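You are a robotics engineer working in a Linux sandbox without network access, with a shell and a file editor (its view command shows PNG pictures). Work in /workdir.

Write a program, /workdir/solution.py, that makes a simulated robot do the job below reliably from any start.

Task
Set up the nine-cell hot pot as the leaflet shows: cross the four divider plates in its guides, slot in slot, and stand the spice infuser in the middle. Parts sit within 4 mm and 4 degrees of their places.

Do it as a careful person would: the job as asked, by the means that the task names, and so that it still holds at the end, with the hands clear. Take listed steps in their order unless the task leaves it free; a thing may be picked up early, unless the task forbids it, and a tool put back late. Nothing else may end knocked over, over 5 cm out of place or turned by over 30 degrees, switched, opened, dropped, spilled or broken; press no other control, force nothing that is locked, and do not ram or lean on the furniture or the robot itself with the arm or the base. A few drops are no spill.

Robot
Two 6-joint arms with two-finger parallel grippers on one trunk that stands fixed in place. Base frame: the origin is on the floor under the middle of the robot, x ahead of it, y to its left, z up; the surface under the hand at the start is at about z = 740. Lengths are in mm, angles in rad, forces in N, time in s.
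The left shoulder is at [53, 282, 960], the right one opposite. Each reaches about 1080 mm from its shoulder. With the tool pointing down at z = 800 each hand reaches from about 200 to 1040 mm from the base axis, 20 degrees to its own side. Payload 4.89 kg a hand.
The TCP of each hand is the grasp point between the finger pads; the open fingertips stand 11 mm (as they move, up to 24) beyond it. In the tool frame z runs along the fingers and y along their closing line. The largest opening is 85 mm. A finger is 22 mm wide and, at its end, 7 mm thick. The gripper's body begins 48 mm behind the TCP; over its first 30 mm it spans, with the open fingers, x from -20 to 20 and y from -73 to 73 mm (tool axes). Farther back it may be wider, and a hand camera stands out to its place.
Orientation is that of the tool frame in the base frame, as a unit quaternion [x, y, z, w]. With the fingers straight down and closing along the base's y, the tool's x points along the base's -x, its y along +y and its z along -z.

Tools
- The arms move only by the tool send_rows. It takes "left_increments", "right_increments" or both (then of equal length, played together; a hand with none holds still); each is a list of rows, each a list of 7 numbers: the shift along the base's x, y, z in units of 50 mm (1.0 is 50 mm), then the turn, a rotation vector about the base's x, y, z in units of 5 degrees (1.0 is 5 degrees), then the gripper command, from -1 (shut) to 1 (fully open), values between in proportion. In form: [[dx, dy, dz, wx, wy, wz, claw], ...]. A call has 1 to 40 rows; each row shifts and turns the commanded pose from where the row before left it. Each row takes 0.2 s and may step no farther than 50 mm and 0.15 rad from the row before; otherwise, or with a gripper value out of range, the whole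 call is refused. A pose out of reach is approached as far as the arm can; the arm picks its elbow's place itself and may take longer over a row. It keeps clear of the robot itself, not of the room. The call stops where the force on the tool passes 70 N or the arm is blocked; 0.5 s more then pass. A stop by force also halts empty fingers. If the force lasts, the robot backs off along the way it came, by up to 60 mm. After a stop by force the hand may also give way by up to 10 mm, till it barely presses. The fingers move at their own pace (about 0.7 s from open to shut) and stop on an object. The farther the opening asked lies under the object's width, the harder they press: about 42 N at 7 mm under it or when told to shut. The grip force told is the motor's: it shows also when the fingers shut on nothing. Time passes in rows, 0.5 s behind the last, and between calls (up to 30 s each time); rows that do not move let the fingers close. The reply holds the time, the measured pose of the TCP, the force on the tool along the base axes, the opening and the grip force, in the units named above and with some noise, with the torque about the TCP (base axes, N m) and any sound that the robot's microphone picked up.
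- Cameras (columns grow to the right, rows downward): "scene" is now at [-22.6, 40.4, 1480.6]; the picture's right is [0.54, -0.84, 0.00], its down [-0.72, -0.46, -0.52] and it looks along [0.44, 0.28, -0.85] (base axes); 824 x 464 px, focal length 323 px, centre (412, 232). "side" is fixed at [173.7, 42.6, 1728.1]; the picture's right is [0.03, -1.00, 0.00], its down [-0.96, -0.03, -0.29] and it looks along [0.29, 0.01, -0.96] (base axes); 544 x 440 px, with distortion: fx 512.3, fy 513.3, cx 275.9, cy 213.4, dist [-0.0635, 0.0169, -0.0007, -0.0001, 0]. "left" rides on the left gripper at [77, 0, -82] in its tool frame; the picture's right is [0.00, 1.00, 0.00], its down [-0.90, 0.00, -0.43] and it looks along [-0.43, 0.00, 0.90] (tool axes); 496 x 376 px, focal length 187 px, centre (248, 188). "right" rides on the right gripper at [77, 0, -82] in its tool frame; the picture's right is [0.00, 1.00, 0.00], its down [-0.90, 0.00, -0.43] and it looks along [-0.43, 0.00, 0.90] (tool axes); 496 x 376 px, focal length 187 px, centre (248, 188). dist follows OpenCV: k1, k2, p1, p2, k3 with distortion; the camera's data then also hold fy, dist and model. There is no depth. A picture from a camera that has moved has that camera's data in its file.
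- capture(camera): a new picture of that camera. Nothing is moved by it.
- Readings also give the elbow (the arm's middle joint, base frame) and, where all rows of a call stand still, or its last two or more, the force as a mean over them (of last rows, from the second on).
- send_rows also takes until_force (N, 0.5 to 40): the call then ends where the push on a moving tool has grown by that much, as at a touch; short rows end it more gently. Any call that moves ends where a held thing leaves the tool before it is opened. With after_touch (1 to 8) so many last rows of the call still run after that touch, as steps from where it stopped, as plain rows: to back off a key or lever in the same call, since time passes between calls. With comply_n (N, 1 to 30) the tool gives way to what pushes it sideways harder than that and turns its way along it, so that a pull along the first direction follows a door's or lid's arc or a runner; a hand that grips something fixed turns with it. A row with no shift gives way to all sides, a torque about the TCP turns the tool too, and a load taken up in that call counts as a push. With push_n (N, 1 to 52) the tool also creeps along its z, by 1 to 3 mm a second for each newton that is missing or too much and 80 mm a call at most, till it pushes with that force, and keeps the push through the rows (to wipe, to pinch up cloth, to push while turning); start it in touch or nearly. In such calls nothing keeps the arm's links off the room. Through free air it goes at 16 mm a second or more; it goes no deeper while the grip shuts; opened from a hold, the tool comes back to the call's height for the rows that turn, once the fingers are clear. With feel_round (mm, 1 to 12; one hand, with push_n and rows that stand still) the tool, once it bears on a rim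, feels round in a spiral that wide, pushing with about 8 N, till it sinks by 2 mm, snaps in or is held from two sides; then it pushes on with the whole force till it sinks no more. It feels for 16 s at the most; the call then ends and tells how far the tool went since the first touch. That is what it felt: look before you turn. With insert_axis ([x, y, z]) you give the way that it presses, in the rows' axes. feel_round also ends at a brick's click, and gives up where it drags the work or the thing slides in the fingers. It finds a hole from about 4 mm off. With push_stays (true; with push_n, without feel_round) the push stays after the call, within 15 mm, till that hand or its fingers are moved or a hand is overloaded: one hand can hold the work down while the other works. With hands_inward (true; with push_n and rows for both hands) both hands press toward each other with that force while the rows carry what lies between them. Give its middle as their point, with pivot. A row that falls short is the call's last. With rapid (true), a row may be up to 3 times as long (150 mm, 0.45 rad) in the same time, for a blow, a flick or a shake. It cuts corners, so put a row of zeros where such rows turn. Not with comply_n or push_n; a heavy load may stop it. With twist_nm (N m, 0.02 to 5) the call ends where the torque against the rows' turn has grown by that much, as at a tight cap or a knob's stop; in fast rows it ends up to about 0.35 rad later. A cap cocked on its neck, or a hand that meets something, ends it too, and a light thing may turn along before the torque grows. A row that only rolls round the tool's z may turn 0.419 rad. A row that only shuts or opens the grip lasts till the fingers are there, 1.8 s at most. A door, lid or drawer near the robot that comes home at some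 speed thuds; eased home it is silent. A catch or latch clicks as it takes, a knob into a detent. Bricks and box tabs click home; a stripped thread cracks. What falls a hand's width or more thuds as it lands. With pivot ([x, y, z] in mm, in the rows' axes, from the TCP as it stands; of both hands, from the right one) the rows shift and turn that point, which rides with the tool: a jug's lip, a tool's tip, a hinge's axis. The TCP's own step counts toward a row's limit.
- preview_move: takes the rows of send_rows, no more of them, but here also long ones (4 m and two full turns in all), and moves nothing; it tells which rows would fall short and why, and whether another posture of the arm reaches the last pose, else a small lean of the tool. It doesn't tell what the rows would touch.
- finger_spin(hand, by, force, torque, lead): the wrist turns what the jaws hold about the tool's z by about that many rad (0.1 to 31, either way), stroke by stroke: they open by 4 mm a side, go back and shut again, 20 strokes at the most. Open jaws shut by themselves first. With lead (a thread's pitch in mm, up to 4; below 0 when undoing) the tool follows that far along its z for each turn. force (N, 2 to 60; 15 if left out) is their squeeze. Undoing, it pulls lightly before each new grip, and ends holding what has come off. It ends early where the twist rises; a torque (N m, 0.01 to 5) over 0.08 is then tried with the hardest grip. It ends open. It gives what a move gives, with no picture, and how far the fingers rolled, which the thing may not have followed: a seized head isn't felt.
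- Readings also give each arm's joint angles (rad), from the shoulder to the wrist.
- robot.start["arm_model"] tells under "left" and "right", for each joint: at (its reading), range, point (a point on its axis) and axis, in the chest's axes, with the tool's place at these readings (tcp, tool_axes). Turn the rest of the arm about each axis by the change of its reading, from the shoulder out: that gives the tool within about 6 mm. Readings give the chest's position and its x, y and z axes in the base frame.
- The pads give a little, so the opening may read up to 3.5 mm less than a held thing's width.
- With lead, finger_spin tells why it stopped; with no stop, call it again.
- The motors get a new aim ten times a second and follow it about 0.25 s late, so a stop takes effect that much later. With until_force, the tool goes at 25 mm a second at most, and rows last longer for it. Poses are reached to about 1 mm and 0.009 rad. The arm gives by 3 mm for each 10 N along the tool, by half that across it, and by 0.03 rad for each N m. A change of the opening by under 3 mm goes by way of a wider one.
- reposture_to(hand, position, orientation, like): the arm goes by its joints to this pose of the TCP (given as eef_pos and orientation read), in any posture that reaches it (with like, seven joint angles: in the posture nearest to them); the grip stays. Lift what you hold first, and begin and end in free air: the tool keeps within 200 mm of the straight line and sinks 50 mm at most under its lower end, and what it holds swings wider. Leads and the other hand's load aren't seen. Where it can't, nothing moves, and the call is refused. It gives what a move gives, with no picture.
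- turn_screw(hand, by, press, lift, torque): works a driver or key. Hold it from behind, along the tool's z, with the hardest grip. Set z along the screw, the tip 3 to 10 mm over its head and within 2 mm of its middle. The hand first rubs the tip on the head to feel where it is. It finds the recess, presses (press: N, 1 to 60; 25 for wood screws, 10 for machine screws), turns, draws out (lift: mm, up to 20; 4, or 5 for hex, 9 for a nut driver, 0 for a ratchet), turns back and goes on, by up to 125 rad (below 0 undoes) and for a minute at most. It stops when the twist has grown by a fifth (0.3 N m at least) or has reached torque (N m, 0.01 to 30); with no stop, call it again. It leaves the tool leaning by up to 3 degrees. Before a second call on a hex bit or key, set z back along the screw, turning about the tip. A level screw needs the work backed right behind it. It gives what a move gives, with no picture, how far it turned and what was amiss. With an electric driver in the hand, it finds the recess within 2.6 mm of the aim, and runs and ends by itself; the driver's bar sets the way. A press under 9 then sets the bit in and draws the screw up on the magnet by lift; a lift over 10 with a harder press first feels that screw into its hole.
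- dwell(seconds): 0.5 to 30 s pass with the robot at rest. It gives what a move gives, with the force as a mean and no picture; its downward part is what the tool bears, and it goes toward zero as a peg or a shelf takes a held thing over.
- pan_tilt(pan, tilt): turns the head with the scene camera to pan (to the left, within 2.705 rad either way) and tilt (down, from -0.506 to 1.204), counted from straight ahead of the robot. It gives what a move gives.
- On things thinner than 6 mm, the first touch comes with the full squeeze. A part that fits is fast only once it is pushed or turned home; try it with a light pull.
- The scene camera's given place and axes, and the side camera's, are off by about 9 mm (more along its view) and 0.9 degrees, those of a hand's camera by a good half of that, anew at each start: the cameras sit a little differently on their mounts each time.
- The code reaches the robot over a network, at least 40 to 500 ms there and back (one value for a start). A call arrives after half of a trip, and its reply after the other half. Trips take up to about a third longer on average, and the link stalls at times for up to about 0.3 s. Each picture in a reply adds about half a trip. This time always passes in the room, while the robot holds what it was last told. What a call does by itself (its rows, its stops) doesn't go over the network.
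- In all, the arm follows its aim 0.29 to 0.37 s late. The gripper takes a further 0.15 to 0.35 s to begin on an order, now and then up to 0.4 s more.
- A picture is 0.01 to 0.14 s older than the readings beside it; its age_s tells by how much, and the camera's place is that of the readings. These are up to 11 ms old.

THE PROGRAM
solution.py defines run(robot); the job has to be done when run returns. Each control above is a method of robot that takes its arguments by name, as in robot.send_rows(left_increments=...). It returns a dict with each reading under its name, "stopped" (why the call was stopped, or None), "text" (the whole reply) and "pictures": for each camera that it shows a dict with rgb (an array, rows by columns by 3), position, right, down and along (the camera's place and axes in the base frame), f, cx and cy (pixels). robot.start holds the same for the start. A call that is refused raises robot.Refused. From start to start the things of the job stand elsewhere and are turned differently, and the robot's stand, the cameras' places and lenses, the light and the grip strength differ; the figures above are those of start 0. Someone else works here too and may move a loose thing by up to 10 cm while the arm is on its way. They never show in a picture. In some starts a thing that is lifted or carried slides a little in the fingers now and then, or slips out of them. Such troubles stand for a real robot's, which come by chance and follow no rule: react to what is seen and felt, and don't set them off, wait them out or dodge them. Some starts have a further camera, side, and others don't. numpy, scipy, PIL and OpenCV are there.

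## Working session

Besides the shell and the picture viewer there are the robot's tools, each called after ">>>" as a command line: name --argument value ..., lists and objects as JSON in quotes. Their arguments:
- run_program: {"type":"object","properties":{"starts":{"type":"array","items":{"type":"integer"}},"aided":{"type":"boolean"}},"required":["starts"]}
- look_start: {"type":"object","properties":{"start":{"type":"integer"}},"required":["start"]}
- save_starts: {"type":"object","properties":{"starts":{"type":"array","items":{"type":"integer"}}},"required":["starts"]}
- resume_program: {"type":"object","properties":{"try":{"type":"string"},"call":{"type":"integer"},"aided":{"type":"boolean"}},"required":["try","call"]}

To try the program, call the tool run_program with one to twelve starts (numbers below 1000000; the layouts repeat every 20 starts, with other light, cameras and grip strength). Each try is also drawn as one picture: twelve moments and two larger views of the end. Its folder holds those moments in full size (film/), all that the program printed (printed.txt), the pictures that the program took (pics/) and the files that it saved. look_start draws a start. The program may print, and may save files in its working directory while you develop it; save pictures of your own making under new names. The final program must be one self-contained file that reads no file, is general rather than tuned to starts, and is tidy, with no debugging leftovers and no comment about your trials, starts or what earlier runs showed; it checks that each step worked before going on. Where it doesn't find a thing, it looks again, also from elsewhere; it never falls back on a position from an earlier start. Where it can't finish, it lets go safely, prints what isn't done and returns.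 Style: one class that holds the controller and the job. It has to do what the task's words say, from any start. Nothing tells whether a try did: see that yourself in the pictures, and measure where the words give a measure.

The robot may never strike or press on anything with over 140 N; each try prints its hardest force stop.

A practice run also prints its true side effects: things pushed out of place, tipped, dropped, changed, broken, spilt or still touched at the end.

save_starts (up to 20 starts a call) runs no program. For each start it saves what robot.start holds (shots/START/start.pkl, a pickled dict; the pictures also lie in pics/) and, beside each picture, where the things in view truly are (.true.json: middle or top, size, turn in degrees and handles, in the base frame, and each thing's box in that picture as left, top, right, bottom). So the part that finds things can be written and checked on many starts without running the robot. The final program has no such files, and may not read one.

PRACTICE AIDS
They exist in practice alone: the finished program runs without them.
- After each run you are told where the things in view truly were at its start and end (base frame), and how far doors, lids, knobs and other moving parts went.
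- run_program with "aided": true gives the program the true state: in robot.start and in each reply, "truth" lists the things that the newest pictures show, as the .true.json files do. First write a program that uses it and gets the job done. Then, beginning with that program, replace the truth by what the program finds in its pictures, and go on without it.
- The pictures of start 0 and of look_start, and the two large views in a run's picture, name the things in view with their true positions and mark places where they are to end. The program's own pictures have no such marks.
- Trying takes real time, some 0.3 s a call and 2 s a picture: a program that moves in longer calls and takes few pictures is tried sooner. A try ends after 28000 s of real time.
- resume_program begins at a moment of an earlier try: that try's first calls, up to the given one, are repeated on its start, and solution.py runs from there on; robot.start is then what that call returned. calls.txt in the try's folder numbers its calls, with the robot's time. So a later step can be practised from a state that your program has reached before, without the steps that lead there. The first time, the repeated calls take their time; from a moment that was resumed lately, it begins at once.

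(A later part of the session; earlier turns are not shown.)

```bash
cd /workdir && wc -l src/core.py && sed -n 1,330p src/core.py
```

```text
969 src/core.py
"""Set up the nine-cell hot pot: four crossed divider plates, then the spice infuser in the middle.

Poses are 4 x 4 matrices in the base frame, in mm; angles are in degrees. Things are found by
laying edge models of them over the pictures. One hand works while the other one's camera watches.
"""
from itertools import combinations
from types import SimpleNamespace

import cv2
import numpy as np
from scipy.spatial.transform import Rotation

TABLE = 740.0
RIM, FLOOR, FLANGE = 90.4, 4.0, 135.0
PLATE_X, PLATE_Z = 118.5, 40.0
INFUSER_R, INFUSER_Z, KNOB_Z = 33.0, 52.0, 41.0
FINGERTIP = 24.0
DOWN = np.diag([-1.0, 1.0, -1.0, 1.0])
PINCH = np.array([[-1.0, 0, 0, 0], [0, 1, 0, 0], [0, 0, -1, PLATE_Z - 12], [0, 0, 0, 1]])
OTHER = {"left": "right", "right": "left"}
PLATES = ["plate 1", "plate 2", "plate 3", "plate 4"]

# Finger openings: on the way in, asked for while holding, and the range that shows the part is there.
PLATE_GRIP = SimpleNamespace(open=22, shut=0, least=1, most=4)
LIGHT_KNOB_GRIP = SimpleNamespace(open=38, shut=17.2, least=19.5, most=25)
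FIRM_KNOB_GRIP = SimpleNamespace(open=38, shut=13, least=18, most=25)
BODY_GRIP = SimpleNamespace(open=85, shut=55, least=60, most=69)


def frame(position=(0, 0, 0), yaw=0.0, pitch=0.0, roll=0.0):
    pose = np.eye(4)
    pose[:3, :3] = Rotation.from_euler("ZYX", [yaw, pitch, roll], degrees=True).as_matrix()
    pose[:3, 3] = position
    return pose


def tool(position, yaw=0.0, lean=0.0):
    """A hand pose with the fingers down, or leaning towards yaw; the camera is on the side away from yaw."""
    return frame(position, yaw, -lean) @ DOWN


def sight(target, yaw, lean, distance):
    """The hand pose whose camera has the target in the middle of its free view."""
    return tool(target, yaw, lean) @ frame((.09 * distance - 77, 0, 82 - distance))


def raised(pose, height):
    return frame((0, 0, height)) @ pose


def nudge(steps):
    """Poses from rows of shift and rotation vector."""
    steps = np.asarray(steps, float)
    poses = np.tile(np.eye(4), steps.shape[:-1] + (1, 1))
    turns = Rotation.from_rotvec(steps[..., 3:].reshape(-1, 3), degrees=True).as_matrix()
    poses[..., :3, :3] = turns.reshape(steps.shape[:-1] + (3, 3))
    poses[..., :3, 3] = steps[..., :3]
    return poses


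def offset(origin, pose):
    """Shift and rotation vector of a pose in the axes of another."""
    local = np.linalg.inv(origin) @ pose
    return np.r_[local[:3, 3], Rotation.from_matrix(local[:3, :3]).as_rotvec(degrees=True)]


def yaw_of(pose):
    """The turn about the vertical, counted within the range that the wrists have."""
    return 25 + wrap(np.degrees(np.arctan2(-pose[0, 1], pose[1, 1])) - 25, 360)


def tilt_of(pose):
    return np.degrees(np.arccos(min(abs(pose[2, 2]), 1)))


def wrap(angle, period):
    return (angle + period / 2) % period - period / 2


def path(start, goal, pace, turn=7.5, ease=False):
    """Steps of shift and rotation vector along the straight way, each within pace and turn."""
    spin = yaw_of(goal) - yaw_of(start)
    tilt = Rotation.from_matrix(frame(yaw=-spin)[:3, :3] @ goal[:3, :3] @ start[:3, :3].T).as_rotvec()
    shift = goal[:3, 3] - start[:3, 3]
    count = int(max(np.linalg.norm(shift) / pace, (abs(spin) + np.degrees(np.linalg.norm(tilt))) / turn))
    share = np.linspace(0, 1, count + 2)
    if ease and count > 1:
        share = np.cumsum(np.r_[0, .3, .7, np.ones(count), .7, .3]) / (count + 2)
    turns = Rotation.from_euler("z", share[:, None] * spin, degrees=True) * Rotation.from_rotvec(np.outer(share, tilt))
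    return np.c_[np.outer(np.diff(share), shift), (turns[1:] * turns[:-1].inv()).as_rotvec(degrees=True)]


def hand_shape(opening):
    """Points that fill the space of gripper, wrist and camera, in the tool frame."""
    finger, tip = opening / 2, FINGERTIP - 12 * (opening / 85) ** 2
    z = np.arange(tip, -250, -6)[:, None]
    half_x = np.interp(-z, (40, 48, 80, 110), (11, 22, 40, 50))
    half_y = np.interp(-z, (-tip, 0, 25, 48, 80, 110), (finger + 8, finger + 10, finger + 28, 70, 73, 50))
    x, y = np.mgrid[-1:1:7j, -1:1:9j].reshape(2, -1)
    camera = np.mgrid[40:101:10, -24:25:12, -110:-59:10].reshape(3, -1)
    return np.hstack([np.reshape(np.broadcast_arrays(x * half_x, y * half_y, z), (3, -1)), camera]).T


def line(start, end, count):
    """Edge points are rows of position and tangent."""
    start, end = np.array(start, float), np.array(end, float)
    points = start + np.outer((np.arange(count) + .5) / count, end - start)
    return np.hstack([points, np.tile((end - start) / np.linalg.norm(end - start), (count, 1))])


def arc(centre, radius, count, sweep=360.0):
    angle = np.radians((np.arange(count) + .5) / count * sweep)
    cos, sin, zero = np.cos(angle), np.sin(angle), np.zeros(count)
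    return np.hstack([centre + radius * np.c_[cos, sin, zero], np.sign(sweep) * np.c_[-sin, cos, zero]])


def moved(edges, pose):
    return np.hstack([edges[:, :3] @ pose[:3, :3].T + pose[:3, 3], edges[:, 3:] @ pose[:3, :3].T])


def pot_model(count):
    """A model maps camera positions in its own axes to edge points and their weights. The pot's is its flange."""
    parts = []
    for half, radius, z in ((121.56, 21.75, RIM - .1), (FLANGE, 35.05, RIM + .5)):
        flat = half - radius
        side = np.vstack([line((half, -flat, z), (half, flat, z), count), arc((flat, flat, z), radius, count // 4, 90)])
        parts += [moved(side, frame(yaw=90 * k)) for k in range(4)]
    edges = np.vstack(parts)
    outward = np.cross(edges[:, 3:], [0, 0, 1])

    def model(eye):
        slant = np.abs(eye @ outward.T - (edges[:, :3] * outward).sum(1)) / np.maximum(eye[:, 2:] - RIM, 1)
        return edges, np.clip(3.5 - 3.5 * slant, .15, 1)
    return model


def plate_model(slots, count, holes):
    """A 2 mm plate in the x-z plane with its slots opening towards z (slots = 1) or away from it (-1).

    Its holes are "rings" of edge points or "spots", which are points without a tangent."""
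    x, z = PLATE_X, PLATE_Z
    corners = [(x, 6 - z), (x, z - 6), (x - 6, z), (45, z), (41.6, z - 6), (41.6, 0), (38.4, 0), (38.4, z - 6), (35, z)]
    corners += [(-a, b) for a, b in corners[::-1]] + [(6 - x, -z), (x - 6, -z)]
    parts = []
    for start, end in zip(corners, corners[1:] + corners[:1]):
        run, rise = np.abs(np.subtract(end, start))
        points = round(np.hypot(run * .6, rise) * count / (2 * z))
        parts += [line((*start, 0), (*end, 0), points)] if points else []
    outline = sum(map(len, parts))
    for along in (0, 16, -16, 64, -64, 80, -80, 96, -96):
        for up in np.array([-21, 0, 21]) - .8 * slots:
            parts.append(arc((along, up, 0), 2.3, 6, -360) if holes == "rings" else [[along, up, 0, 0, 0, 0]])
    edges = moved(np.vstack(parts), frame(roll=90)).astype(np.float32)
    outward = np.cross(edges[:, 3:], [0, -1, 0]).astype(np.float32) * [1, 1, slots]
    edges *= [1, 1, slots] * 2
    rims = (np.arange(len(edges)) < outline) & (np.abs(np.abs(edges[:, 0]) - 40) > 2)
    faces = 1 - 2 * (np.arange(len(edges)) % 2)
    strength = np.where(np.arange(len(edges)) < outline, 1, .3)

    def model(eye):
        hidden = eye @ outward.T < (edges[:, :3] * outward).sum(1)
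        face = np.minimum(1, 1.8 * np.abs(eye[:, 1:2]) / np.linalg.norm(eye, axis=1, keepdims=True))
        shown = np.repeat(edges[None], len(eye), 0)
        shown[..., 1] = np.where(hidden, 1, faces) * np.sign(eye[:, 1:2]) * edges[:, 3:].any(1)
        return shown, strength * np.where(rims & ~hidden, 1, face)
    return model


def lines_model(lines, count, face_on=False):
    """Straight edges; with face_on they count only in views that show the x-z plane well."""
    edges = np.vstack([line(start, end, count) for start, end in lines])

    def model(eye):
        face = np.abs(eye[:, 1:2]) / np.linalg.norm(eye, axis=1, keepdims=True)
        return edges, np.ones(len(edges)) * (np.clip(4 * face - .8, 0, 1) if face_on else 1)
    return model


def infuser_model(count):
    """Rings (radius, z, the end from which all of it shows) and the outlines of body and knob, about z."""
    rings = ((32.1, 18.4, 1, count), (10.7, 50, 1, count // 2), (10.5, 31.8, 0, count // 2), (32.2, -47, -1, count))
    circles = np.vstack([arc((0, 0, z), radius, points) for radius, z, _, points in rings]).astype(np.float32)
    ends = np.concatenate([np.full(points, end) for _, _, end, points in rings])
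    walls = [(32.5, z) for z in np.linspace(-42, 10, count // 4)] + [(10.8, z) for z in np.linspace(36, 47, count // 8)]
    radius, height = np.array(walls * 2).T
    side = np.repeat([-1, 1], len(walls))

    def model(eye):
        reach = np.hypot(eye[:, :1], eye[:, 1:2]) + 1e-6
        angle = np.arctan2(eye[:, 1:2], eye[:, :1]) + side * np.arccos(np.minimum(radius / reach, 1))
        outline = np.zeros((len(eye), len(side), 6), np.float32)
        outline[..., 0], outline[..., 1] = radius * np.cos(angle), radius * np.sin(angle)
        outline[..., 2], outline[..., 5] = height, 1
        sideways = np.minimum(1, 1.5 * np.maximum(reach - radius, 0) / (np.abs(eye[:, 2:]) + 1))
        facing = eye[:, :2] @ circles[:, :2].T > (circles[:, :2] ** 2).sum(1)
        whole = (eye[:, 2:] - circles[:, 2]) * ends > 0
        edges = np.concatenate([np.broadcast_to(circles, (len(eye),) + circles.shape), outline], 1)
        return edges, np.hstack([np.where(whole, 1, .5 * facing), sideways])
    return model


def ball_model(radius, count):
    """An outline that is round from every side."""
    ring = arc((0, 0, 0), radius, count).reshape(-1, 3)

    def model(eye):
        across = np.cross(eye, (1, 0, 0))
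        axes = np.stack([across, np.cross(eye, across), eye], 1)
        return (ring @ (axes / np.linalg.norm(axes, axis=2, keepdims=True))).reshape(len(eye), -1, 6), np.ones(count)
    return model


def grid(low, high, step, turns=(np.eye(4),)):
    """Poses at every grid point between two corners, each with every one of the turns."""
    places = np.stack(np.meshgrid(*[np.arange(a, b + .01, step) for a, b in zip(low, high)]), -1).reshape(-1, 3)
    poses = np.repeat(np.array(turns, np.float32), len(places), 0)
    poses[:, :3, 3] += np.tile(places, (len(turns), 1))
    return poses


def peaks(poses, scores, count, apart):
    """The best poses that differ from each other."""
    order = np.argsort(-scores)[:20000]
    kept = []
    while len(order) and len(kept) < count:
        kept.append(order[0])
        gaps = np.abs((poses[order, :3] - poses[order[0], :3]) * [100, 30, 30, 1]).max((1, 2))
        order = order[gaps > apart]
    return poses[kept].astype(float)


POT, ROUGH_POT = pot_model(16), pot_model(4)
PLATE = {slots: plate_model(slots, 12, "spots") for slots in (1, -1)}
FINE_PLATE = {slots: plate_model(slots, 16, "rings") for slots in (1, -1)}
ROUGH_PLATE = plate_model(1, 4, "spots")
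SLOTS = {slots: lines_model([((x, 0, 3 * slots), (x, 0, 37 * slots)) for x in (-41.6, -38.4, 38.4, 41.6)], 8, True)
         for slots in (1, -1)}
TOP_EDGE = lines_model([((x - 30, y, PLATE_Z), (x + 30, y, PLATE_Z)) for x in (-78, 0, 78) for y in (-1, 1)], 6)
STRAIGHT_EDGE = lines_model([((-50, 0, 0), (50, 0, 0))], 12)
INFUSER, ROUGH_INFUSER, KNOB = infuser_model(32), infuser_model(16), ball_model(11.5, 12)


class HotPot:
    """The controller and the job. A step that fails its check raises RuntimeError."""

    def __init__(self, robot):
        self.robot = robot
        self.state = dict(robot.start)
        self.opening = {hand: self.gap(hand) for hand in OTHER}
        self.mount = {camera: np.zeros(6) for camera in ("left", "right", "scene")}
        self.random = np.random.default_rng(0)
        self.pot = self.rack = self.stand = self.trouble = None
        self.surveyed = False
        self.held = {}
        self.fed, self.pressed = set(), set()
        self.missing = PLATES + ["the infuser"]

    # ---------------------------------------------------------------- arms

    def pose(self, hand):
        pose = frame(self.state[hand + "_eef_pos"])
        pose[:3, :3] = Rotation.from_quat(self.state[hand + "_orientation"]).as_matrix()
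        return pose

    def gap(self, hand):
        return self.state[hand + "_finger_gap"]

    def wrench(self, hand):
        return np.r_[self.state[hand + "_ft_force"], self.state[hand + "_wrist_torque"]]

    def rows(self, hand, steps):
        claw = float(np.clip(self.opening[hand] / 42.5 - 1, -1, 1))
        return {hand + "_increments": [(step / ([50] * 3 + [5] * 3)).tolist() + [claw] for step in steps]}

    def send(self, hand, steps, **options):
        for first in range(0, len(steps), 40):
            self.state.update(self.robot.send_rows(**self.rows(hand, steps[first:first + 40]), **options))
            if self.state["stopped"]:
                return False
        return True

    def move(self, hand, goal, pace=45.0, rest=2):
        """Go straight to the goal at no more than pace mm a row."""
        if not self.send(hand, np.vstack([path(self.pose(hand), goal, pace, ease=True), np.zeros((rest, 6))])):
            raise RuntimeError(f"the {hand} arm stopped: {self.state['stopped']}")

    def touches(self, hand, goal, pace, force):
        """Feel the way to the goal. True if a touch of that force ended the move."""
        return not self.send(hand, path(self.pose(hand), goal, pace), until_force=force)

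    def settle(self, hand, goal, within=.7):
        for _ in range(4):
            miss = np.abs(offset(goal, self.pose(hand)))
            if miss[:3].max() < within and miss[3:].max() < .4:
                return
            self.move(hand, goal, rest=1)
        if miss.max() > 3:
            raise RuntimeError(f"the {hand} hand did not arrive")

    def reaches(self, hand, *goals):
        poses = (self.pose(hand),) + goals
        steps = np.vstack([path(start, goal, 200, 45) for start, goal in zip(poses, goals)])
        return "every row is in reach" in self.robot.preview_move(**self.rows(hand, steps))["text"]

    def is_clear(self, pose, opening):
        """Whether a hand at this pose keeps off the table, the pot's wall and the plates in it."""
        local = np.linalg.inv(self.pot) @ pose
        x, y, z = (hand_shape(opening) @ local[:3, :3].T + local[:3, 3]).T
        out = np.maximum(np.abs(x), np.abs(y))
        taken = (z < 3) | ((out > 118) & (out < np.where(z > RIM - 16, FLANGE + 5, 128)) & (z < RIM + 4))
        for name, across in zip(PLATES, (y - 40, y + 40, x + 40, x - 40)):
            if name not in self.missing:
                taken |= (np.abs(across) < 4) & (out < FLANGE) & (z < FLOOR + 2 * PLATE_Z + 1)
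        return not taken.any()

    def grip(self, hand, opening):
        self.opening[hand] = opening
        self.send(hand, np.zeros((1, 6)))
        self.send(hand, np.zeros((2, 6)))

    def rise(self, hand, height, pace=30.0):
        pose = self.pose(hand)
        if pose[2, 3] < height - 2:
            self.move(hand, raised(pose, height - pose[2, 3]), pace, rest=0)

    def withdraw(self, hand):
        """Back out along the fingers and up."""
        if self.pose(hand)[2, 3] < 890:
            self.move(hand, self.pose(hand) @ frame((0, 0, -45)), 15, rest=0)
        self.rise(hand, 960)
```

```bash
cd /workdir && sed -n 330,680p src/core.py
```

```text
        self.rise(hand, 960)

    def park(self, hand):
        side = 1 if hand == "left" else -1
        self.rise(hand, 1060)
        self.opening[hand] = 10
        self.move(hand, tool((520, 90 + 440 * side, 1100), -30 - 30 * side), rest=0)

    def watch(self, hand):
        """Take the post from which the hand's camera sees the other hand at work over the pot."""
        centre = self.pot[:3, 3]
        post = tool(centre + (112, 112, 305), -135, 42) if hand == "left" else tool(centre + (0, -190, 270), 90, 40)
        if np.abs(offset(post, self.pose(hand))).max() > 8:
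            self.opening[hand] = 10
            self.rise(hand, 1000)
            self.move(hand, post)

    # ---------------------------------------------------------------- holding

    def take(self, hand, thing, grasp, grip, slack):
        """Run in along the fingers and shut them; a touch within slack of the grasp is near enough.

        Returns the thing's pose in the hand."""
        self.move(hand, grasp @ frame((0, 0, -42)))
        if self.touches(hand, grasp, 5, 6):
            short = -offset(grasp, self.pose(hand))[2]
            if short > slack:
                raise RuntimeError("the fingers met something on their way in")
            grasp = grasp @ frame((0, 0, -short - 2))
        self.settle(hand, grasp)
        hold = np.linalg.inv(grasp) @ thing
        self.held[hand] = SimpleNamespace(source=grasp, grip=grip)
        self.grip(hand, grip.shut)
        self.check_hold(hand)
        return hold

    def holds(self, hand):
        return hand in self.held and self.held[hand].grip.least < self.gap(hand) < self.held[hand].grip.most

    def check_hold(self, hand):
        if not self.holds(hand):
            raise RuntimeError(f"the {hand} hand does not hold the part")

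    def put_back(self, hand):
        """Lower what the hand still holds to where it was taken."""
        self.send(hand, np.zeros((2, 6)))
        if self.holds(hand):
            source = self.held[hand].source
            if np.linalg.norm((source - self.pose(hand))[:2, 3]) > 10:
                self.rise(hand, self.pot[2, 3] + RIM + 126, 10)
                self.move(hand, raised(source, self.pose(hand)[2, 3] - source[2, 3]), 25)
            self.touches(hand, raised(source, -3), 4, 5)

    def let_go(self, hand):
        if hand in self.held:
            self.grip(hand, self.held.pop(hand).grip.open)
        self.withdraw(hand)

    # ---------------------------------------------------------------- pictures

    def look(self, camera):
        """A new picture, with maps of edge direction (as doubled angles) at three degrees of blur."""
        picture = self.robot.capture(camera=camera)["pictures"][camera]
        pose = frame(picture["position"])
        pose[:3, :3] = Rotation.from_matrix(np.array([picture[k] for k in ("right", "down", "along")]).T).as_matrix()
        image = cv2.GaussianBlur(picture["rgb"].astype(np.float32), (0, 0), .7)
        rows, cols = np.indices(image.shape[:2])
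        clear = (rows > 2) & (cols > 2) & (rows < image.shape[0] - 3) & (cols < image.shape[1] - 3)
        if camera in OTHER:
            across, down = np.abs(cols - picture["cx"]) / picture["f"], (rows - picture["cy"]) / picture["f"]
            gap = self.gap(camera)
            finger = (down > .08) & (across < .19 + .0062 * gap)
            link = down > .31 + .7 * np.maximum(0, across - .4 - .006 * gap)
            clear &= ~(finger | link) | ((across < .004 * gap - .02) & (down < .5))
        gx, gy = cv2.Scharr(image, -1, 1, 0, scale=1 / 32), cv2.Scharr(image, -1, 0, 1, scale=1 / 32)
        field = np.dstack([(gx * gx - gy * gy).mean(2), (2 * gx * gy).mean(2)])
        slope = np.sqrt(np.linalg.norm(field, axis=2)) + 1e-6
        noise = np.percentile(slope[clear], 30)
        field *= (clear / slope / (cv2.GaussianBlur(slope, (0, 0), 2.0) + 2 * noise + .3))[..., None]
        grey = cv2.GaussianBlur(image.mean(2), (0, 0), .9)
        xx, yy, xy = (cv2.Sobel(grey, -1, *order, scale=.25) for order in ((2, 0), (0, 2), (1, 1)))
        spots = np.sqrt(np.maximum(xx * yy - xy * xy - .05 * (xx + yy) ** 2, 0))
        spots = spots / (spots + 3 * cv2.GaussianBlur(spots, (0, 0), 5) + noise + .1)
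        field = np.dstack([field, 2.5 * clear * (spots - cv2.GaussianBlur(spots, (0, 0), 3.5))]).astype(np.float32)
        fields = [field] + [cv2.GaussianBlur(field, (0, 0), blur) * np.float32(gain)
                            for blur, gain in ((1.3, (1.35, 1.35, 2.2)), (3.0, (2.3, 2.3, 5)))]
        return SimpleNamespace(camera=camera, pose=pose, focal=picture["f"], image=image, clear=clear, noise=noise,
                               centre=np.float32([picture["cx"], picture["cy"]]) - .5,
                               fields=[np.dstack([f, clear]) for f in fields])

    def project(self, view, model, poses, mount=None):
        """Pixels, directions in the picture and weights of a model's edge points at each of the poses."""
        eye = view.pose @ nudge(self.mount[view.camera] if mount is None else mount)
        seen = (np.linalg.inv(eye) @ poses).astype(np.float32)
        turn, shift = seen[:, :3, :3], seen[:, :3, 3:]
        edges, weight = model(-(turn * shift).sum(1))
        edges = np.swapaxes(edges, -1, -2).astype(np.float32)
        x, y, z = np.moveaxis(turn @ edges[..., :3, :] + shift, 1, 0)
        tx, ty, tz = np.moveaxis(turn @ edges[..., 3:, :], 1, 0)
        z = np.maximum(z, 1)
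        x, y = x / z, y / z
        du, dv = tx - x * tz, ty - y * tz
        weight = weight * (z > 20) * np.where((du == 0) & (dv == 0), 1, np.minimum(1, 1.5 * np.hypot(du, dv)))
        return x * view.focal + view.centre[0], y * view.focal + view.centre[1], du, dv, weight

    def support(self, views, model, poses, blur=0):
        """How well the pictures' edges follow the model at each pose: about 0 for chance, 1 for a full match."""
        spot = ~model(np.ones((1, 3)))[0][..., 3:].reshape(-1, 3).any(1)
        parts = np.float32([~spot, spot][:1 + spot.any()]).T
        scores = []
        for first in range(0, len(poses), 1000):
            total = seen = 0
            for view in views:
                u, v, du, dv, weight = self.project(view, model, poses[first:first + 1000])
                found = cv2.remap(view.fields[blur], u, v, cv2.INTER_LINEAR)
                match = (found[..., 0] * (dv * dv - du * du) - found[..., 1] * 2 * du * dv) / (du * du + dv * dv + 1e-3)
                total = total + (weight * np.clip(match + spot * found[..., 2], -.5, 1.2)) @ parts
                seen = seen + (weight * (.25 + .75 * found[..., 3]) + .02) @ parts
            share = total / (seen + 2)
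            scores.append((share.mean(1) + share.min(1)) / 2)
        return np.concatenate(scores)

    def climb(self, views, model, poses, spread, blurs=(1, 1, 0, 0), tries=60):
        """Random local search from each pose, with the spread in the model's axes. Poses and scores, best first."""
        spread = np.array(spread, float)
        for blur in blurs:
            steps = self.random.normal(size=(len(poses), tries, 6)) * spread
            steps[:, 0] = 0
            trials = poses[:, None] @ nudge(steps)
            scores = self.support(views, model, trials.reshape(-1, 4, 4), blur).reshape(len(poses), tries)
            poses = trials[np.arange(len(poses)), scores.argmax(1)]
            spread = spread * .65
        order = np.argsort(-scores.max(1))
        return poses[order], scores.max(1)[order]

    def search(self, views, model, poses, spread, blur=1, keep=10, rough=None):
        """Score many poses and climb from the best of them."""
        best = peaks(poses, self.support(views, rough or model, poses, blur), keep, 2.5 * max(spread[:3]))
        return self.climb(views, model, best, spread, (blur, 1, 0, 0))

    def edge_hits(self, view, model, pose, window):
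        """For each model point the edge next to it: pixel, normal, trust, and the point's weight."""
        u, v, du, dv, weight = (np.ravel(a) for a in self.project(view, model, pose[None]))
        normal = np.c_[-dv, du] / (np.hypot(du, dv)[:, None] + 1e-6)
        along = np.arange(-window - .5, window + .51, .25)
        profile = 0
        for side in (-.8, 0, .8):
            us = u[:, None] + along * normal[:, :1] + side * normal[:, 1:]
            vs = v[:, None] + along * normal[:, 1:] - side * normal[:, :1]
            profile = profile + cv2.remap(view.image, us.astype(np.float32), vs.astype(np.float32), cv2.INTER_CUBIC) / 3
        slope = np.sqrt(((profile[:, 4:] - profile[:, :-4]) ** 2).mean(2))
        along = along[2:-2]
        crest = np.zeros_like(slope)
        crest[:, 1:-1] = slope[:, 1:-1] * ((slope[:, 1:-1] >= slope[:, 2:]) & (slope[:, 1:-1] >= slope[:, :-2]))
        best = np.clip((crest * np.exp(-(along / window) ** 2)).argmax(1), 1, len(along) - 2)
        a, b, c = (slope[np.arange(len(best)), best + k] for k in (-1, 0, 1))
        shift = along[best] + .25 * np.clip(.5 * (a - c) / np.minimum(a - 2 * b + c, -1e-6), -1, 1)
        rows = np.clip(np.round(v), 0, view.clear.shape[0] - 1).astype(int)
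        cols = np.clip(np.round(u), 0, view.clear.shape[1] - 1).astype(int)
        weight = weight * view.clear[rows, cols]
        trust = weight * (crest.max(1) > 0) * b ** 2 / (b ** 2 + (5 * view.noise + 1) ** 2)
        return np.c_[u, v] + shift[:, None] * normal, normal, trust, weight

    def refine(self, views, model, pose, spread, windows=(2.5, 1.5, 1.5), mount_spread=None, first_hits=None):
        """Fit the pose, and on request the camera's mount, to the edges next to the model's.

        Returns the pose and the share of the model's visible points that then lie on an edge."""
        camera = views[0].camera
        scale = np.r_[spread, np.zeros(6) if mount_spread is None else mount_spread].astype(float)
        free = np.flatnonzero(scale)
        state, start, start_mount = np.zeros(12), pose, self.mount[camera].copy()

        def misses(values):
            mount = None if mount_spread is None else start_mount + values[6:]
            pixels = [np.vstack(self.project(view, model, (start @ nudge(values[:6]))[None], mount)[:2]).T for view in views]
            return np.concatenate([((at - hit[0]) * hit[1]).sum(1) for at, hit in zip(pixels, hits)])

        for window in windows:
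            hits = first_hits if first_hits and window > 3 else [self.edge_hits(view, model, pose, window) for view in views]
            trust, miss = np.concatenate([hit[2] for hit in hits]), misses(state)
            slopes = np.array([(misses(state + .05 * np.eye(12)[k]) - miss) / .05 for k in free]).T
            step = np.zeros(len(free))
            for _ in range(6):
                weight = trust / (1 + ((miss + slopes @ step) / (.25 * window)) ** 2) / (.6 * window) ** 2
                step = -np.linalg.solve(slopes.T @ (slopes * weight[:, None]) + np.diag(scale[free] ** -2),
                                        slopes.T @ (weight * miss) + state[free] / scale[free] ** 2)
            state[free] += step
            pose = start @ nudge(state[:6])
            self.mount[camera] = start_mount + state[6:]
        return pose, (trust * (np.abs(misses(state)) < .7)).sum() / (sum(hit[3].sum() for hit in hits) + 10)

    def straight_edges(self, views, centre, reach):
        """Poses with their x along the edges that pairs of views may have in common."""
        sights = []
        for view in views:
            finder = cv2.createLineSegmentDetector(cv2.LSD_REFINE_STD, 1.0, .6, 1.0)
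            ends = finder.detect(view.image.mean(2).astype(np.uint8))[0].reshape(-1, 2, 2)
            cols, rows = ends.mean(1).astype(int).T
            ends = ends[(np.linalg.norm(ends[:, 0] - ends[:, 1], axis=1) > 18) & view.clear[rows, cols]]
            eye = view.pose @ nudge(self.mount[view.camera])
            rays = np.dstack([(ends - view.centre) / view.focal, np.ones(ends.shape[:2])]) @ eye[:3, :3].T
            sights.append((eye[:3, 3], rays))
        ends = []
        for (eye, rays), (other_eye, other_rays) in combinations(sights, 2):
            planes = np.cross(other_rays[:, 0], other_rays[:, 1])
            depths = planes @ (other_eye - eye) / (rays @ planes.T + 1e-12)
            ends.append(np.swapaxes(eye + depths[..., None] * rays[:, :, None], 1, 2).reshape(-1, 2, 3))
        ends = np.vstack(ends)
        ends = ends[(np.abs(ends - centre) < reach).all((1, 2))]
        edges = []
        for start, end in ends:
            x, y, z = (end - start) * np.sign(end[0] - start[0])
            if 35 < np.hypot(x, y) < 250 and abs(z) < np.hypot(x, y):
                edges.append(frame((start + end) / 2, *np.degrees([np.arctan2(y, x), -np.arctan2(z, np.hypot(x, y))])))
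        return np.array(edges + [frame(centre)])

    # ---------------------------------------------------------------- the pot

    def scene_view(self, pan=.2, tilt=1.0):
        self.state.update(self.robot.pan_tilt(pan=pan, tilt=tilt))
        return self.look("scene")

    def spot_pot(self):
        """Find the pot roughly with the head camera."""
        poses = grid((200, -450, TABLE), (800, 600, TABLE), 8, [frame(yaw=yaw) for yaw in range(-45, 45, 5)])
        for pan, tilt in ((.2, 1.0), (.6, .9), (-.3, .9), (.1, .7)):
            view = self.scene_view(pan, tilt)
            found, scores = self.search([view], POT, poses, (4, 4, 3, 0, 0, 2), 2, 16, ROUGH_POT)
            if scores[0] > .6:
                self.pot = frame((*found[0][:2, 3], TABLE), wrap(yaw_of(found[0]), 90))
                return view
        raise RuntimeError("the pot was not found")

    def calibrate(self, views, pot_spread, mount_spread):
        """Fit the pot in each view by itself, then one pot and one camera mount to all those edges."""
        self.mount[views[0].camera] = np.zeros(6)
        poses = self.pot @ grid((-36, -36, -8), (36, 36, 8), 4, [frame(yaw=yaw) for yaw in (-2, 0, 2)])
        hits = []
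        for view in views:
            pose = self.search([view], POT, poses, (2, 2, 2, .5, .5, .7))[0][0]
            hits.append(self.edge_hits(view, POT, self.refine([view], POT, pose, (10, 10, 10, 1, 1, 2))[0], 1.5))
        return self.refine(views, POT, self.pot, pot_spread, (12, 6, 4, 2, 1.5, 1.5), mount_spread, hits)

    def calibrate_hand(self, hand):
        self.opening[hand] = 10
        views = []
        for yaw, lean, distance in ((90, 15, 350), (90, 0, 200), (0, 0, 200), (-90, 0, 200), (-90, 15, 350)):
            self.move(hand, sight(self.pot[:3, 3] + (0, 0, RIM), yaw, lean, distance))
            views.append(self.look(hand))
        pot, share = self.calibrate(views, (20, 20, .7, 0, 0, 5), (6, 6, 6, .6, .6, .6))
        if share < .68:
            raise RuntimeError(f"the {hand} camera's views of the pot do not agree")
        self.pot = pot

    def survey(self):
        """Find the pot and learn how each camera sits on its mount."""
        self.park("left")
        self.park("right")
        scene = self.spot_pot()
        self.calibrate_hand("right")
        self.calibrate([scene], np.zeros(6), (8, 8, 8, .8, .8, .8))
        self.park("right")
        self.calibrate_hand("left")
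        self.surveyed = True

    def track_pot(self, views):
        """Measure the pot anew. True if it is still about where it was."""
        pot, share = self.refine(views, POT, self.pot, (3, 3, 0, 0, 0, 1))
        if share < .6:
            poses = self.pot @ grid((-130, -130, 0), (130, 130, 0), 6, [frame(yaw=yaw) for yaw in range(-45, 45, 4)])
            pot = self.search(views, POT, poses, (3, 3, 0, 0, 0, 1.5), 2, 16, ROUGH_POT)[0][0]
            pot, share = self.refine(views, POT, pot, (3, 3, 0, 0, 0, 1))
            if share < .5:
                raise RuntimeError("the pot is not in view")
        change = offset(self.pot, pot)
        self.pot = pot
        return np.abs(change).max() < 5

    # ---------------------------------------------------------------- the plates

    def place_of(self, index):
        """Where a plate belongs: the first two run front to back with their slots up, the others across them."""
        return self.pot @ frame(yaw=90 * (index // 2)) @ frame((0, 40 - 80 * (index % 2), FLOOR + PLATE_Z))

    def overview(self, hand):
        """Look into the pot from above with this hand and from the side with the other one."""
        for _ in range(3):
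            self.watch(OTHER[hand])
            self.rise(hand, 940)
            yaw = 90 * (yaw_of(self.pose(hand)) > 45)
            self.move(hand, sight(self.pot[:3, 3] + (0, 0, RIM), yaw, 0, 240))
            views = [self.look(hand), self.look(OTHER[hand])]
            if self.track_pot(views[:1]):
                return views
        raise RuntimeError("the pot does not stay put")

    def edge_is_at(self, views, place, spread):
        """Whether the pictures show the upper edge of a plate at this place."""
        plate = self.refine(views, TOP_EDGE, place, spread, (2.5, 1.5))[0]
        return self.support(views, TOP_EDGE, plate[None])[0] > .5 and abs(offset(place, plate)[2]) < 3.5

    def press_home(self, index):
        """Press on a plate's upper edge with shut fingers. True if it is then felt at its proper height."""
        edge = self.place_of(index) @ frame((0, 0, PLATE_Z + FINGERTIP), 90 if index < 2 else -90) @ DOWN
        self.watch("left")
        self.opening["right"] = 0
        self.move("right", raised(edge, 90))
        felt = self.touches("right", raised(edge, -8), 3, 12) and abs(offset(edge, self.pose("right"))[2]) < 3
        self.withdraw("right")
        return felt

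    def is_seated(self, views, index):
        """Go by the pictures; where they leave doubt about a plate that was fed in, go by touch."""
        if self.edge_is_at(views, self.place_of(index), (0, 1, 3, 0, 1, .3)):
            return True
        if index in self.fed:
            self.fed.remove(index)
            if self.press_home(index):
                self.pressed.add(index)
        return index in self.pressed

    def plate_guesses(self, views, centre):
        """Poses to search from, the ways they may vary and the score they need: upright in the holder, then anyhow."""
        centre = np.r_[centre[:2], self.pot[2, 3] + 52]
        turns = [frame(yaw=yaw) for yaw in np.arange(-60, 60, 2.5)]
        yield grid(centre - (200, 180, 0), centre + (200, 160, 0), 4, turns), np.array([1, 1, 0, 1, 0, 1]), .36
        edges = self.straight_edges(views, centre + (0, 0, 23), (280, 280, 85))
        edges = peaks(edges, self.support(views, STRAIGHT_EDGE, edges), 80, 6)
        around = [frame((x, 0, 0), roll=roll) @ frame((0, 0, -PLATE_Z)) for x in range(-96, 97, 6) for roll in range(0, 360, 6)]
        yield (edges[:, None] @ np.array(around)).reshape(-1, 4, 4), np.ones(6), .46

    def loose_plates(self, views, centre, slots):
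        """The plates outside the guides that have their slots up (1) or down (-1), the clearest first."""
        for poses, free, needed in self.plate_guesses(views, centre):
            poses = peaks(poses, self.support(views, ROUGH_PLATE, poses, 1), 150, 7)
            poses = np.array([pose @ frame(roll=180 * (pose[2, 2] < 0)) for pose in poses])
            poses = self.climb(views, ROUGH_PLATE, poses, free * (2.5, 1.5, 1, 1.5, .7, .7), (1, 0), 30)[0]
            poses, scores = self.climb(views, PLATE[slots], poses[:60], free * (2.5, 1.5, 1.5, 1.5, .5, .5), (1, 0, 0, 0), 50)
            for pose in peaks(poses, scores, 12, 6):
                plate, share = self.refine(views, FINE_PLATE[slots], pose, (2, 2, 1.5, 2, 1, 1))
                score, right_way, wrong_way = (self.support(views, model, plate[None])[0]
                                               for model in (PLATE[slots], SLOTS[slots], SLOTS[-slots]))
                seated = any(np.linalg.norm(offset(self.place_of(index), plate)[:3]) < 6 for index in range(4))
                self.note("plate", plate, score, share, right_way, wrong_way, free[2])
                if score > needed and share > .45 and right_way > wrong_way + .12 and not seated:
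                    yield plate

    def find_plate(self, slots):
        """Look at the holder from ever more sides, then into the pot, for a plate whose upper edge can be pinched."""
        beside = self.pot @ frame((0, -240, 52))
        for spot in (beside if self.rack is None else self.rack, raised(self.pot, 52)):
```

```bash
cd /workdir && sed -n 680,1100p src/core.py; cat build.py
```

```text
        for spot in (beside if self.rack is None else self.rack, raised(self.pot, 52)):
            views = []
            for turn, lean in ((0, 3), (-75, 32), (-40, 20), (75, 32)):
                self.move("right", sight(spot[:3, 3], yaw_of(spot) + turn, lean, 285))
                views.append(self.look("right"))
                for plate in self.loose_plates(views, spot[:3, 3], slots) if len(views) > 1 else []:
                    if tilt_of(plate) < 55 and self.is_clear(plate @ PINCH, PLATE_GRIP.open):
                        return plate, views
            self.park("left")
        raise RuntimeError("no plate that can be taken was found")

    def pick_plate(self, slots):
        """Pinch a loose plate at the middle of its upper edge and lift it clear. Returns its pose in the hand."""
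        self.opening["right"] = PLATE_GRIP.open
        plate, views = self.find_plate(slots)
        self.move("right", plate @ PINCH @ frame((20, 0, -67)))
        near = self.look("right")
        if not self.edge_is_at([near], plate, (0, 1, 1, 0, .5, .3)):
            raise RuntimeError("the plate is no longer where it was seen")
        plate = self.refine(views + [near], FINE_PLATE[slots], plate, (2, 2, 1.5, 1.5, 1, 1))[0]
        if tilt_of(plate) < 7:
            # In its holder a plate leans a little; it is drawn out upright, over the middle of its slot.
            plate = frame((plate @ (0, 0, -28, 1))[:3] + (0, 0, 28), yaw_of(plate))
            if np.abs(offset(self.pot, plate)[:2]).max() > FLANGE:
                self.rack = plate
        hold = self.take("right", plate, plate @ PINCH, PLATE_GRIP, 24)
        self.move("right", self.pose("right") @ frame((0, 0, -35)), 8, rest=0)
        hand = self.pose("right")
        self.move("right", tool((*hand[:2, 3], self.pot[2, 3] + RIM + 68 + hold[2, 3]), yaw_of(hand)), 18, rest=0)
        return hold

    def inspect_plate(self, view, hold, slots):
        """See how the plate sits in the fingers now."""
        hand = self.pose("right")
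        poses = hand @ hold @ grid((-20, 0, -24), (20, 0, 16), 2, [frame(pitch=pitch) for pitch in range(-10, 11)])
        found, scores = self.search([view], PLATE[slots], poses, (1, 0, 1, 0, .5, 0))
        plate, share = self.refine([view], FINE_PLATE[slots], found[0], (3, 0, 3, 0, 2, 0), (2, 1.5, 1.2))
        return np.linalg.inv(hand) @ plate

    def feed(self, hand, hold, place):
        """Lower the held plate into its guides in small steps, giving way to what it touches. True at the floor."""
        release = np.linalg.inv(hold)
        self.move(hand, raised(place, 90) @ release, 12)
        self.settle(hand, raised(place, 90) @ release, .5)
        self.send(hand, np.zeros((4, 6)))
        tare = self.wrench(hand)
        shift, push = np.zeros(6), 0.0
        for _ in range(90):
            height = offset(place, self.pose(hand) @ hold)[2]
            entering = height > 76
            step = 1.3 if entering else 2.0 if height < 6 else 3.0
            if entering and push > 1.8:
                step = -.7
            self.move(hand, place @ nudge(shift + (0, 0, height - step, 0, 0, 0)) @ release, rest=0)
            self.check_hold(hand)
            force, torque = (self.wrench(hand) - tare).reshape(2, 3) @ place[:3, :3]
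            push = force[2]
            self.note("feed %.1f" % height, shift[[0, 1, 5]], force.round(1), torque)
            if entering and abs(torque[1]) > .09:
                shift[0] += .6 * np.sign(torque[1])
            shift[:2] += np.clip(.15 * (force[:2] - np.clip(force[:2], -1.2, 1.2)), -.6, .6)
            shift[5] += np.clip(1.0 * (torque[2] - np.clip(torque[2], -.08, .08)), -.2, .2)
            if push > 9:
                return height < 20
        return False

    def note(self, *values):
        pass

    def set_plate(self, index):
        slots = 1 if index < 2 else -1
        self.watch("left")
        hold = self.pick_plate(slots)
        for _ in range(6):
            self.watch("left")
            self.move("right", raised(self.place_of(index), 114) @ np.linalg.inv(hold), 25)
            self.check_hold("right")
            if not self.track_pot([self.look("right")]):
                continue
            hold = self.inspect_plate(self.look("left"), hold, slots)
            self.fed.add(index)
            if self.feed("right", hold, self.place_of(index)):
                break
            self.move("right", raised(self.place_of(index), 100) @ np.linalg.inv(hold), 6)
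        else:
            raise RuntimeError("the plate did not go into its guides")
        self.move("right", raised(self.pose("right"), 1.5), rest=0)
        self.let_go("right")

    # ---------------------------------------------------------------- the infuser

    def middle(self):
        return frame(self.pot[:3, 3] + (0, 0, FLOOR + INFUSER_Z))

    def standing_infuser(self, views, centre, reach, step=4):
        """Score and pose of the likeliest upright infuser within reach of a place, on the table or in the pot."""
        centre = np.r_[centre[:2], self.pot[2, 3] + INFUSER_Z + 2]
        poses = grid(centre - (reach, reach, 0), centre + (reach, reach, 0), step)
        found, scores = self.search(views, INFUSER, poses, (2, 2, 0, 0, 0, 0), rough=ROUGH_INFUSER)
        infuser = found[0]
        in_pot = np.abs(offset(self.pot, infuser)[:2]).max() < FLANGE
        infuser[2, 3] = self.pot[2, 3] + INFUSER_Z + FLOOR * in_pot
        return scores[0], self.refine(views, INFUSER, infuser, (3, 3, 0, 0, 0, 0))[0]

    def fallen_infuser(self, views, centre):
        """The same for an infuser that rests in any way. Its black knob shows best, so that is sought first."""
        centre = np.r_[centre[:2], self.pot[2, 3]]
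        places = grid(centre + (-220, -170, 28), centre + (220, 170, 190), 5)
        knobs = self.search(views, KNOB, places, (2, 2, 2, 0, 0, 0), keep=16)[0][:8]
        tilts = [(0, 0, 0, a, b, 0) for a in range(-96, 97, 8) for b in range(-96, 97, 8) if np.hypot(a, b) < 101]
        poses = (knobs[:, None] @ nudge(tilts) @ frame((0, 0, -KNOB_Z))).reshape(-1, 4, 4)
        found = self.search(views, INFUSER, poses, (1.5, 1.5, 1.5, 4, 4, 0), keep=20)[0]
        found, scores = self.climb(views, INFUSER, found[:10], (1, 1, 1, 2, 2, 0), (1, 0, 0))
        return scores[0], self.refine(views, INFUSER, found[0], (3, 3, 3, 4, 4, 0))[0]

    def find_infuser(self):
        """Look with the head, then with the left hand: where the head saw it, and else all round the pot."""
        self.park("left")
        self.park("right")
        score, guess = self.standing_infuser([self.scene_view()], self.pot[:3, 3] + (0, 100, 0), 300)
        if score > .5:
            self.move("left", sight(guess[:3, 3], 0, 0, 260))
            score, infuser = self.standing_infuser([self.look("left")], guess[:3, 3], 130, 3)
            if score > .65:
                return infuser
        found = []
        for aside in (220, 0, -200):
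            spot = np.maximum(self.pot[:3, 3] + (0, aside, 50), (420, -np.inf, 0))
            views = []
            for yaw, lean in ((-90, 20), (0, 0), (90, 20)):
                self.move("left", sight(spot, yaw, lean, 300))
                views.append(self.look("left"))
            score, infuser = self.standing_infuser(views, spot, 280)
            found.append((score, infuser) if score > .6 else self.fallen_infuser(views, spot))
            if found[-1][0] > .6:
                break
        score, infuser = max(found, key=lambda candidate: candidate[0])
        if score < .52:
            raise RuntimeError("the infuser was not found")
        return infuser

    def plan_grasp(self, infuser):
        """The most upright way to take the infuser that is clear and within reach: spin about it, grasp, grip."""
        knob_grip = FIRM_KNOB_GRIP if tilt_of(infuser) > 20 else LIGHT_KNOB_GRIP
        ways = [(knob_grip, KNOB_Z, lean) for lean in (0, -20, 20, -45, 45, -70, -90)]
        ways += [(BODY_GRIP, 2, lean) for lean in (-90, -70)]
        options = []
        for grip, height, lean in ways:
            grasp = tool((0, 0, height), 0, lean) @ frame((0, 0, -9))
            for spin in range(-180, 180, 15):
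                pose = infuser @ frame(yaw=spin) @ grasp
                cost = tilt_of(pose) + abs(yaw_of(pose)) / 20 + 40 * (grip is FIRM_KNOB_GRIP)
                if pose[2, 2] < -.5 and self.is_clear(pose, grip.open):
                    options.append((cost, frame(yaw=spin), grasp, grip))
        for _, spin, grasp, grip in sorted(options, key=lambda option: option[0])[:50]:
            start = infuser @ spin @ grasp @ frame((0, 0, -47))
            if self.reaches("left", raised(start, 980 - start[2, 3]), start, infuser @ spin @ grasp):
                return spin, grasp, grip
        raise RuntimeError("the infuser cannot be reached")

    def pick_infuser(self, infuser):
        """Take the infuser after a last look from close by. Returns its pose in the hand."""
        spin, grasp, grip = self.plan_grasp(infuser)
        self.opening["left"] = grip.open
        start = infuser @ spin @ grasp @ frame((0, 0, -47))
        self.move("left", raised(start, 980 - start[2, 3]), rest=0)
        self.move("left", start, 25)
        near = [self.look("left")]
        found, scores = self.search(near, INFUSER, infuser @ grid((-6, -6, 0), (6, 6, 0), 2), (1, 1, 0, 0, 0, 0))
        if scores[0] < .36:
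            raise RuntimeError("the infuser is no longer where it was seen")
        infuser = self.refine(near, INFUSER, found[0], (3, 3, 0, 0, 0, 0))[0]
        return self.take("left", infuser @ spin, infuser @ spin @ grasp, grip, 4)

    def lift_infuser(self, hold):
        """Lift it above the rim, first drawing it away from the pot where the flange overhangs it."""
        infuser = self.pose("left") @ hold
        local = offset(self.pot, infuser)[:2]
        side = np.abs(local).argmax()
        room = FLANGE + INFUSER_R + 30 - abs(local[side])
        if abs(local[side]) > FLANGE:
            away = frame(self.pot[:3, side] * np.sign(local[side]) * max(room, 0))
            if room > 0:
                self.move("left", raised(away @ self.pose("left"), 5), 8)
            if self.stand is None or tilt_of(infuser) < 5:
                self.stand = frame((*(away @ infuser)[:2, 3], self.pot[2, 3] + INFUSER_Z))
        self.move("left", raised(self.pose("left"), self.pot[2, 3] + RIM + 76 + 30 * (tilt_of(infuser) > 5) - infuser[2, 3]), 18, rest=0)

    def inspect_infuser(self, views, hold, swing):
        """See how the infuser sits in the fingers now: it may have slid, and turned about its knob by up to swing."""
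        hand, knob = self.pose("left"), frame((0, 0, KNOB_Z))
        turns = [frame(pitch=pitch) for pitch in range(-swing, swing + 1, 2)]
        poses = hand @ hold @ knob @ grid((-9, 0, -15), (9, 0, 6), 3, turns) @ np.linalg.inv(knob)
        held = self.search(views, INFUSER, poses, (1.5, 0, 1.5, 0, 1, 0))[0][0]
        return np.linalg.inv(hand) @ self.refine(views, INFUSER, held, (3, 0, 3, 0, 2, 0))[0]

    def stand_infuser(self, hold):
        """Turn the infuser upright, the hand coming from the free side, and stand it where it stood before."""
        stand = self.pot @ frame((0, 210, INFUSER_Z)) if self.stand is None else self.stand
        goal = frame(stand[:3, 3], 55 if hold[0, 2] > 0 else -125) @ np.linalg.inv(hold)
        self.move("left", tool((max(stand[0, 3], 420), stand[1, 3], 1010), yaw_of(goal)), 25)
        self.move("left", raised(goal, 130), 25)
        self.check_hold("left")
        self.move("left", raised(goal, 25), 15)
        if not self.touches("left", raised(goal, -15), 2, 4):
            raise RuntimeError("the infuser did not come to stand")
        self.let_go("left")
        self.move("left", tool((max(stand[0, 3], 420), stand[1, 3], 1010), yaw_of(goal)))

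    def enter_cell(self, hold):
        """Carry the infuser over the middle cell, see how it sits in the fingers, and lower it in."""
        for _ in range(3):
            self.move("left", raised(self.middle(), 108) @ np.linalg.inv(hold), 25)
            self.check_hold("left")
            self.watch("right")
            views = [self.look("left"), self.look("right")]
            if self.track_pot(views[:1]):
                break
        hold = self.inspect_infuser(views, hold, 16)
        self.move("left", raised(self.middle(), 88) @ np.linalg.inv(hold), 12)
        self.settle("left", raised(self.middle(), 88) @ np.linalg.inv(hold))
        self.touches("left", raised(self.middle(), 16) @ np.linalg.inv(hold), 5, 4)
        if offset(self.middle(), self.pose("left") @ hold)[2] > 25:
            raise RuntimeError("the infuser did not enter the middle cell")
        return hold

    def set_infuser(self, in_cell):
        """Stand the infuser in the middle; from within that cell it is only lifted a little."""
        hold = self.pick_infuser(self.find_infuser() if in_cell is None else in_cell)
        if in_cell is None:
            self.lift_infuser(hold)
            if self.held["left"].grip is FIRM_KNOB_GRIP:
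                hold = self.inspect_infuser([self.look("left")], hold, 90)
            if tilt_of(hold) > 30:
                return self.stand_infuser(hold)
            hold = self.enter_cell(hold)
        else:
            self.move("left", raised(self.pose("left"), 6), 4)
        height = offset(self.middle(), self.pose("left") @ hold)[2]
        self.settle("left", raised(self.middle(), height) @ np.linalg.inv(hold), .5)
        self.touches("left", raised(self.middle(), -8) @ np.linalg.inv(hold), 1.5, 3)
        self.check_hold("left")
        self.let_go("left")

    # ---------------------------------------------------------------- the job

    def next_step(self):
        """See what is still missing and do the first of it."""
        if not self.surveyed:
            self.survey()
        plates_done = self.missing[0] not in PLATES
        views = self.overview("left" if plates_done else "right")
        score, infuser = self.standing_infuser(views, self.pot[:3, 3], 12, 2)
        centred = score > .46 and np.linalg.norm(offset(self.middle(), infuser)[:2]) < 2.2
        if centred or not plates_done:
            plates = [name for index, name in enumerate(PLATES) if not self.is_seated(views, index)]
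            self.missing = plates + ["the infuser"] * (not centred)
        if self.missing == ["the infuser"]:
            self.set_infuser(infuser if score > .46 else None)
        elif self.missing:
            self.set_plate(PLATES.index(self.missing[0]))

    def attempt(self, step, *arguments):
        try:
            step(*arguments)
        except (RuntimeError, self.robot.Refused) as setback:
            self.note("SETBACK", setback)
            self.trouble = setback
            return False
        return True

    def work(self):
        setbacks = 0
        for _ in range(20):
            if not self.attempt(self.next_step):
                setbacks += 1
                for hand in OTHER:
                    self.attempt(self.put_back, hand)
                    self.attempt(self.let_go, hand)
                for hand in OTHER:
                    self.attempt(self.park, hand)
            if not self.missing or setbacks > 6:
                break
        for hand in OTHER:
            self.attempt(self.park, hand)
        print(f"Not done: {', '.join(self.missing)} ({self.trouble})" if self.missing else "The hot pot is set up.")


def run(robot):
    HotPot(robot).work()
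import sys
core=open('src/core.py').read()
if len(sys.argv)>1 and sys.argv[1]=='final': 
    core=core.replace('    def note(self, *values):\n        pass\n\n','')
    open('solution.py','w').write(''.join(l for l in core.splitlines(True) if 'self.note(' not in l))
else:
    extra=''.join(open(f'src/{n}.py').read() for n in sys.argv[1:])
    import re
    skip='__init__ pose gap wrench send move settle grip rise park watch look project support climb edge_hits place_of check_hold holds rows is_clear withdraw attempt let_go put_back straight_edges tipped_poses note middle work scene_view'.split()
    names=[n for n in re.findall(r'\n    def (\w+)\(self',core) if n not in skip]
    open('solution.py','w').write(core+'\nTRACED=%r\n'%names+open('src/debug.py').read()+extra)
```

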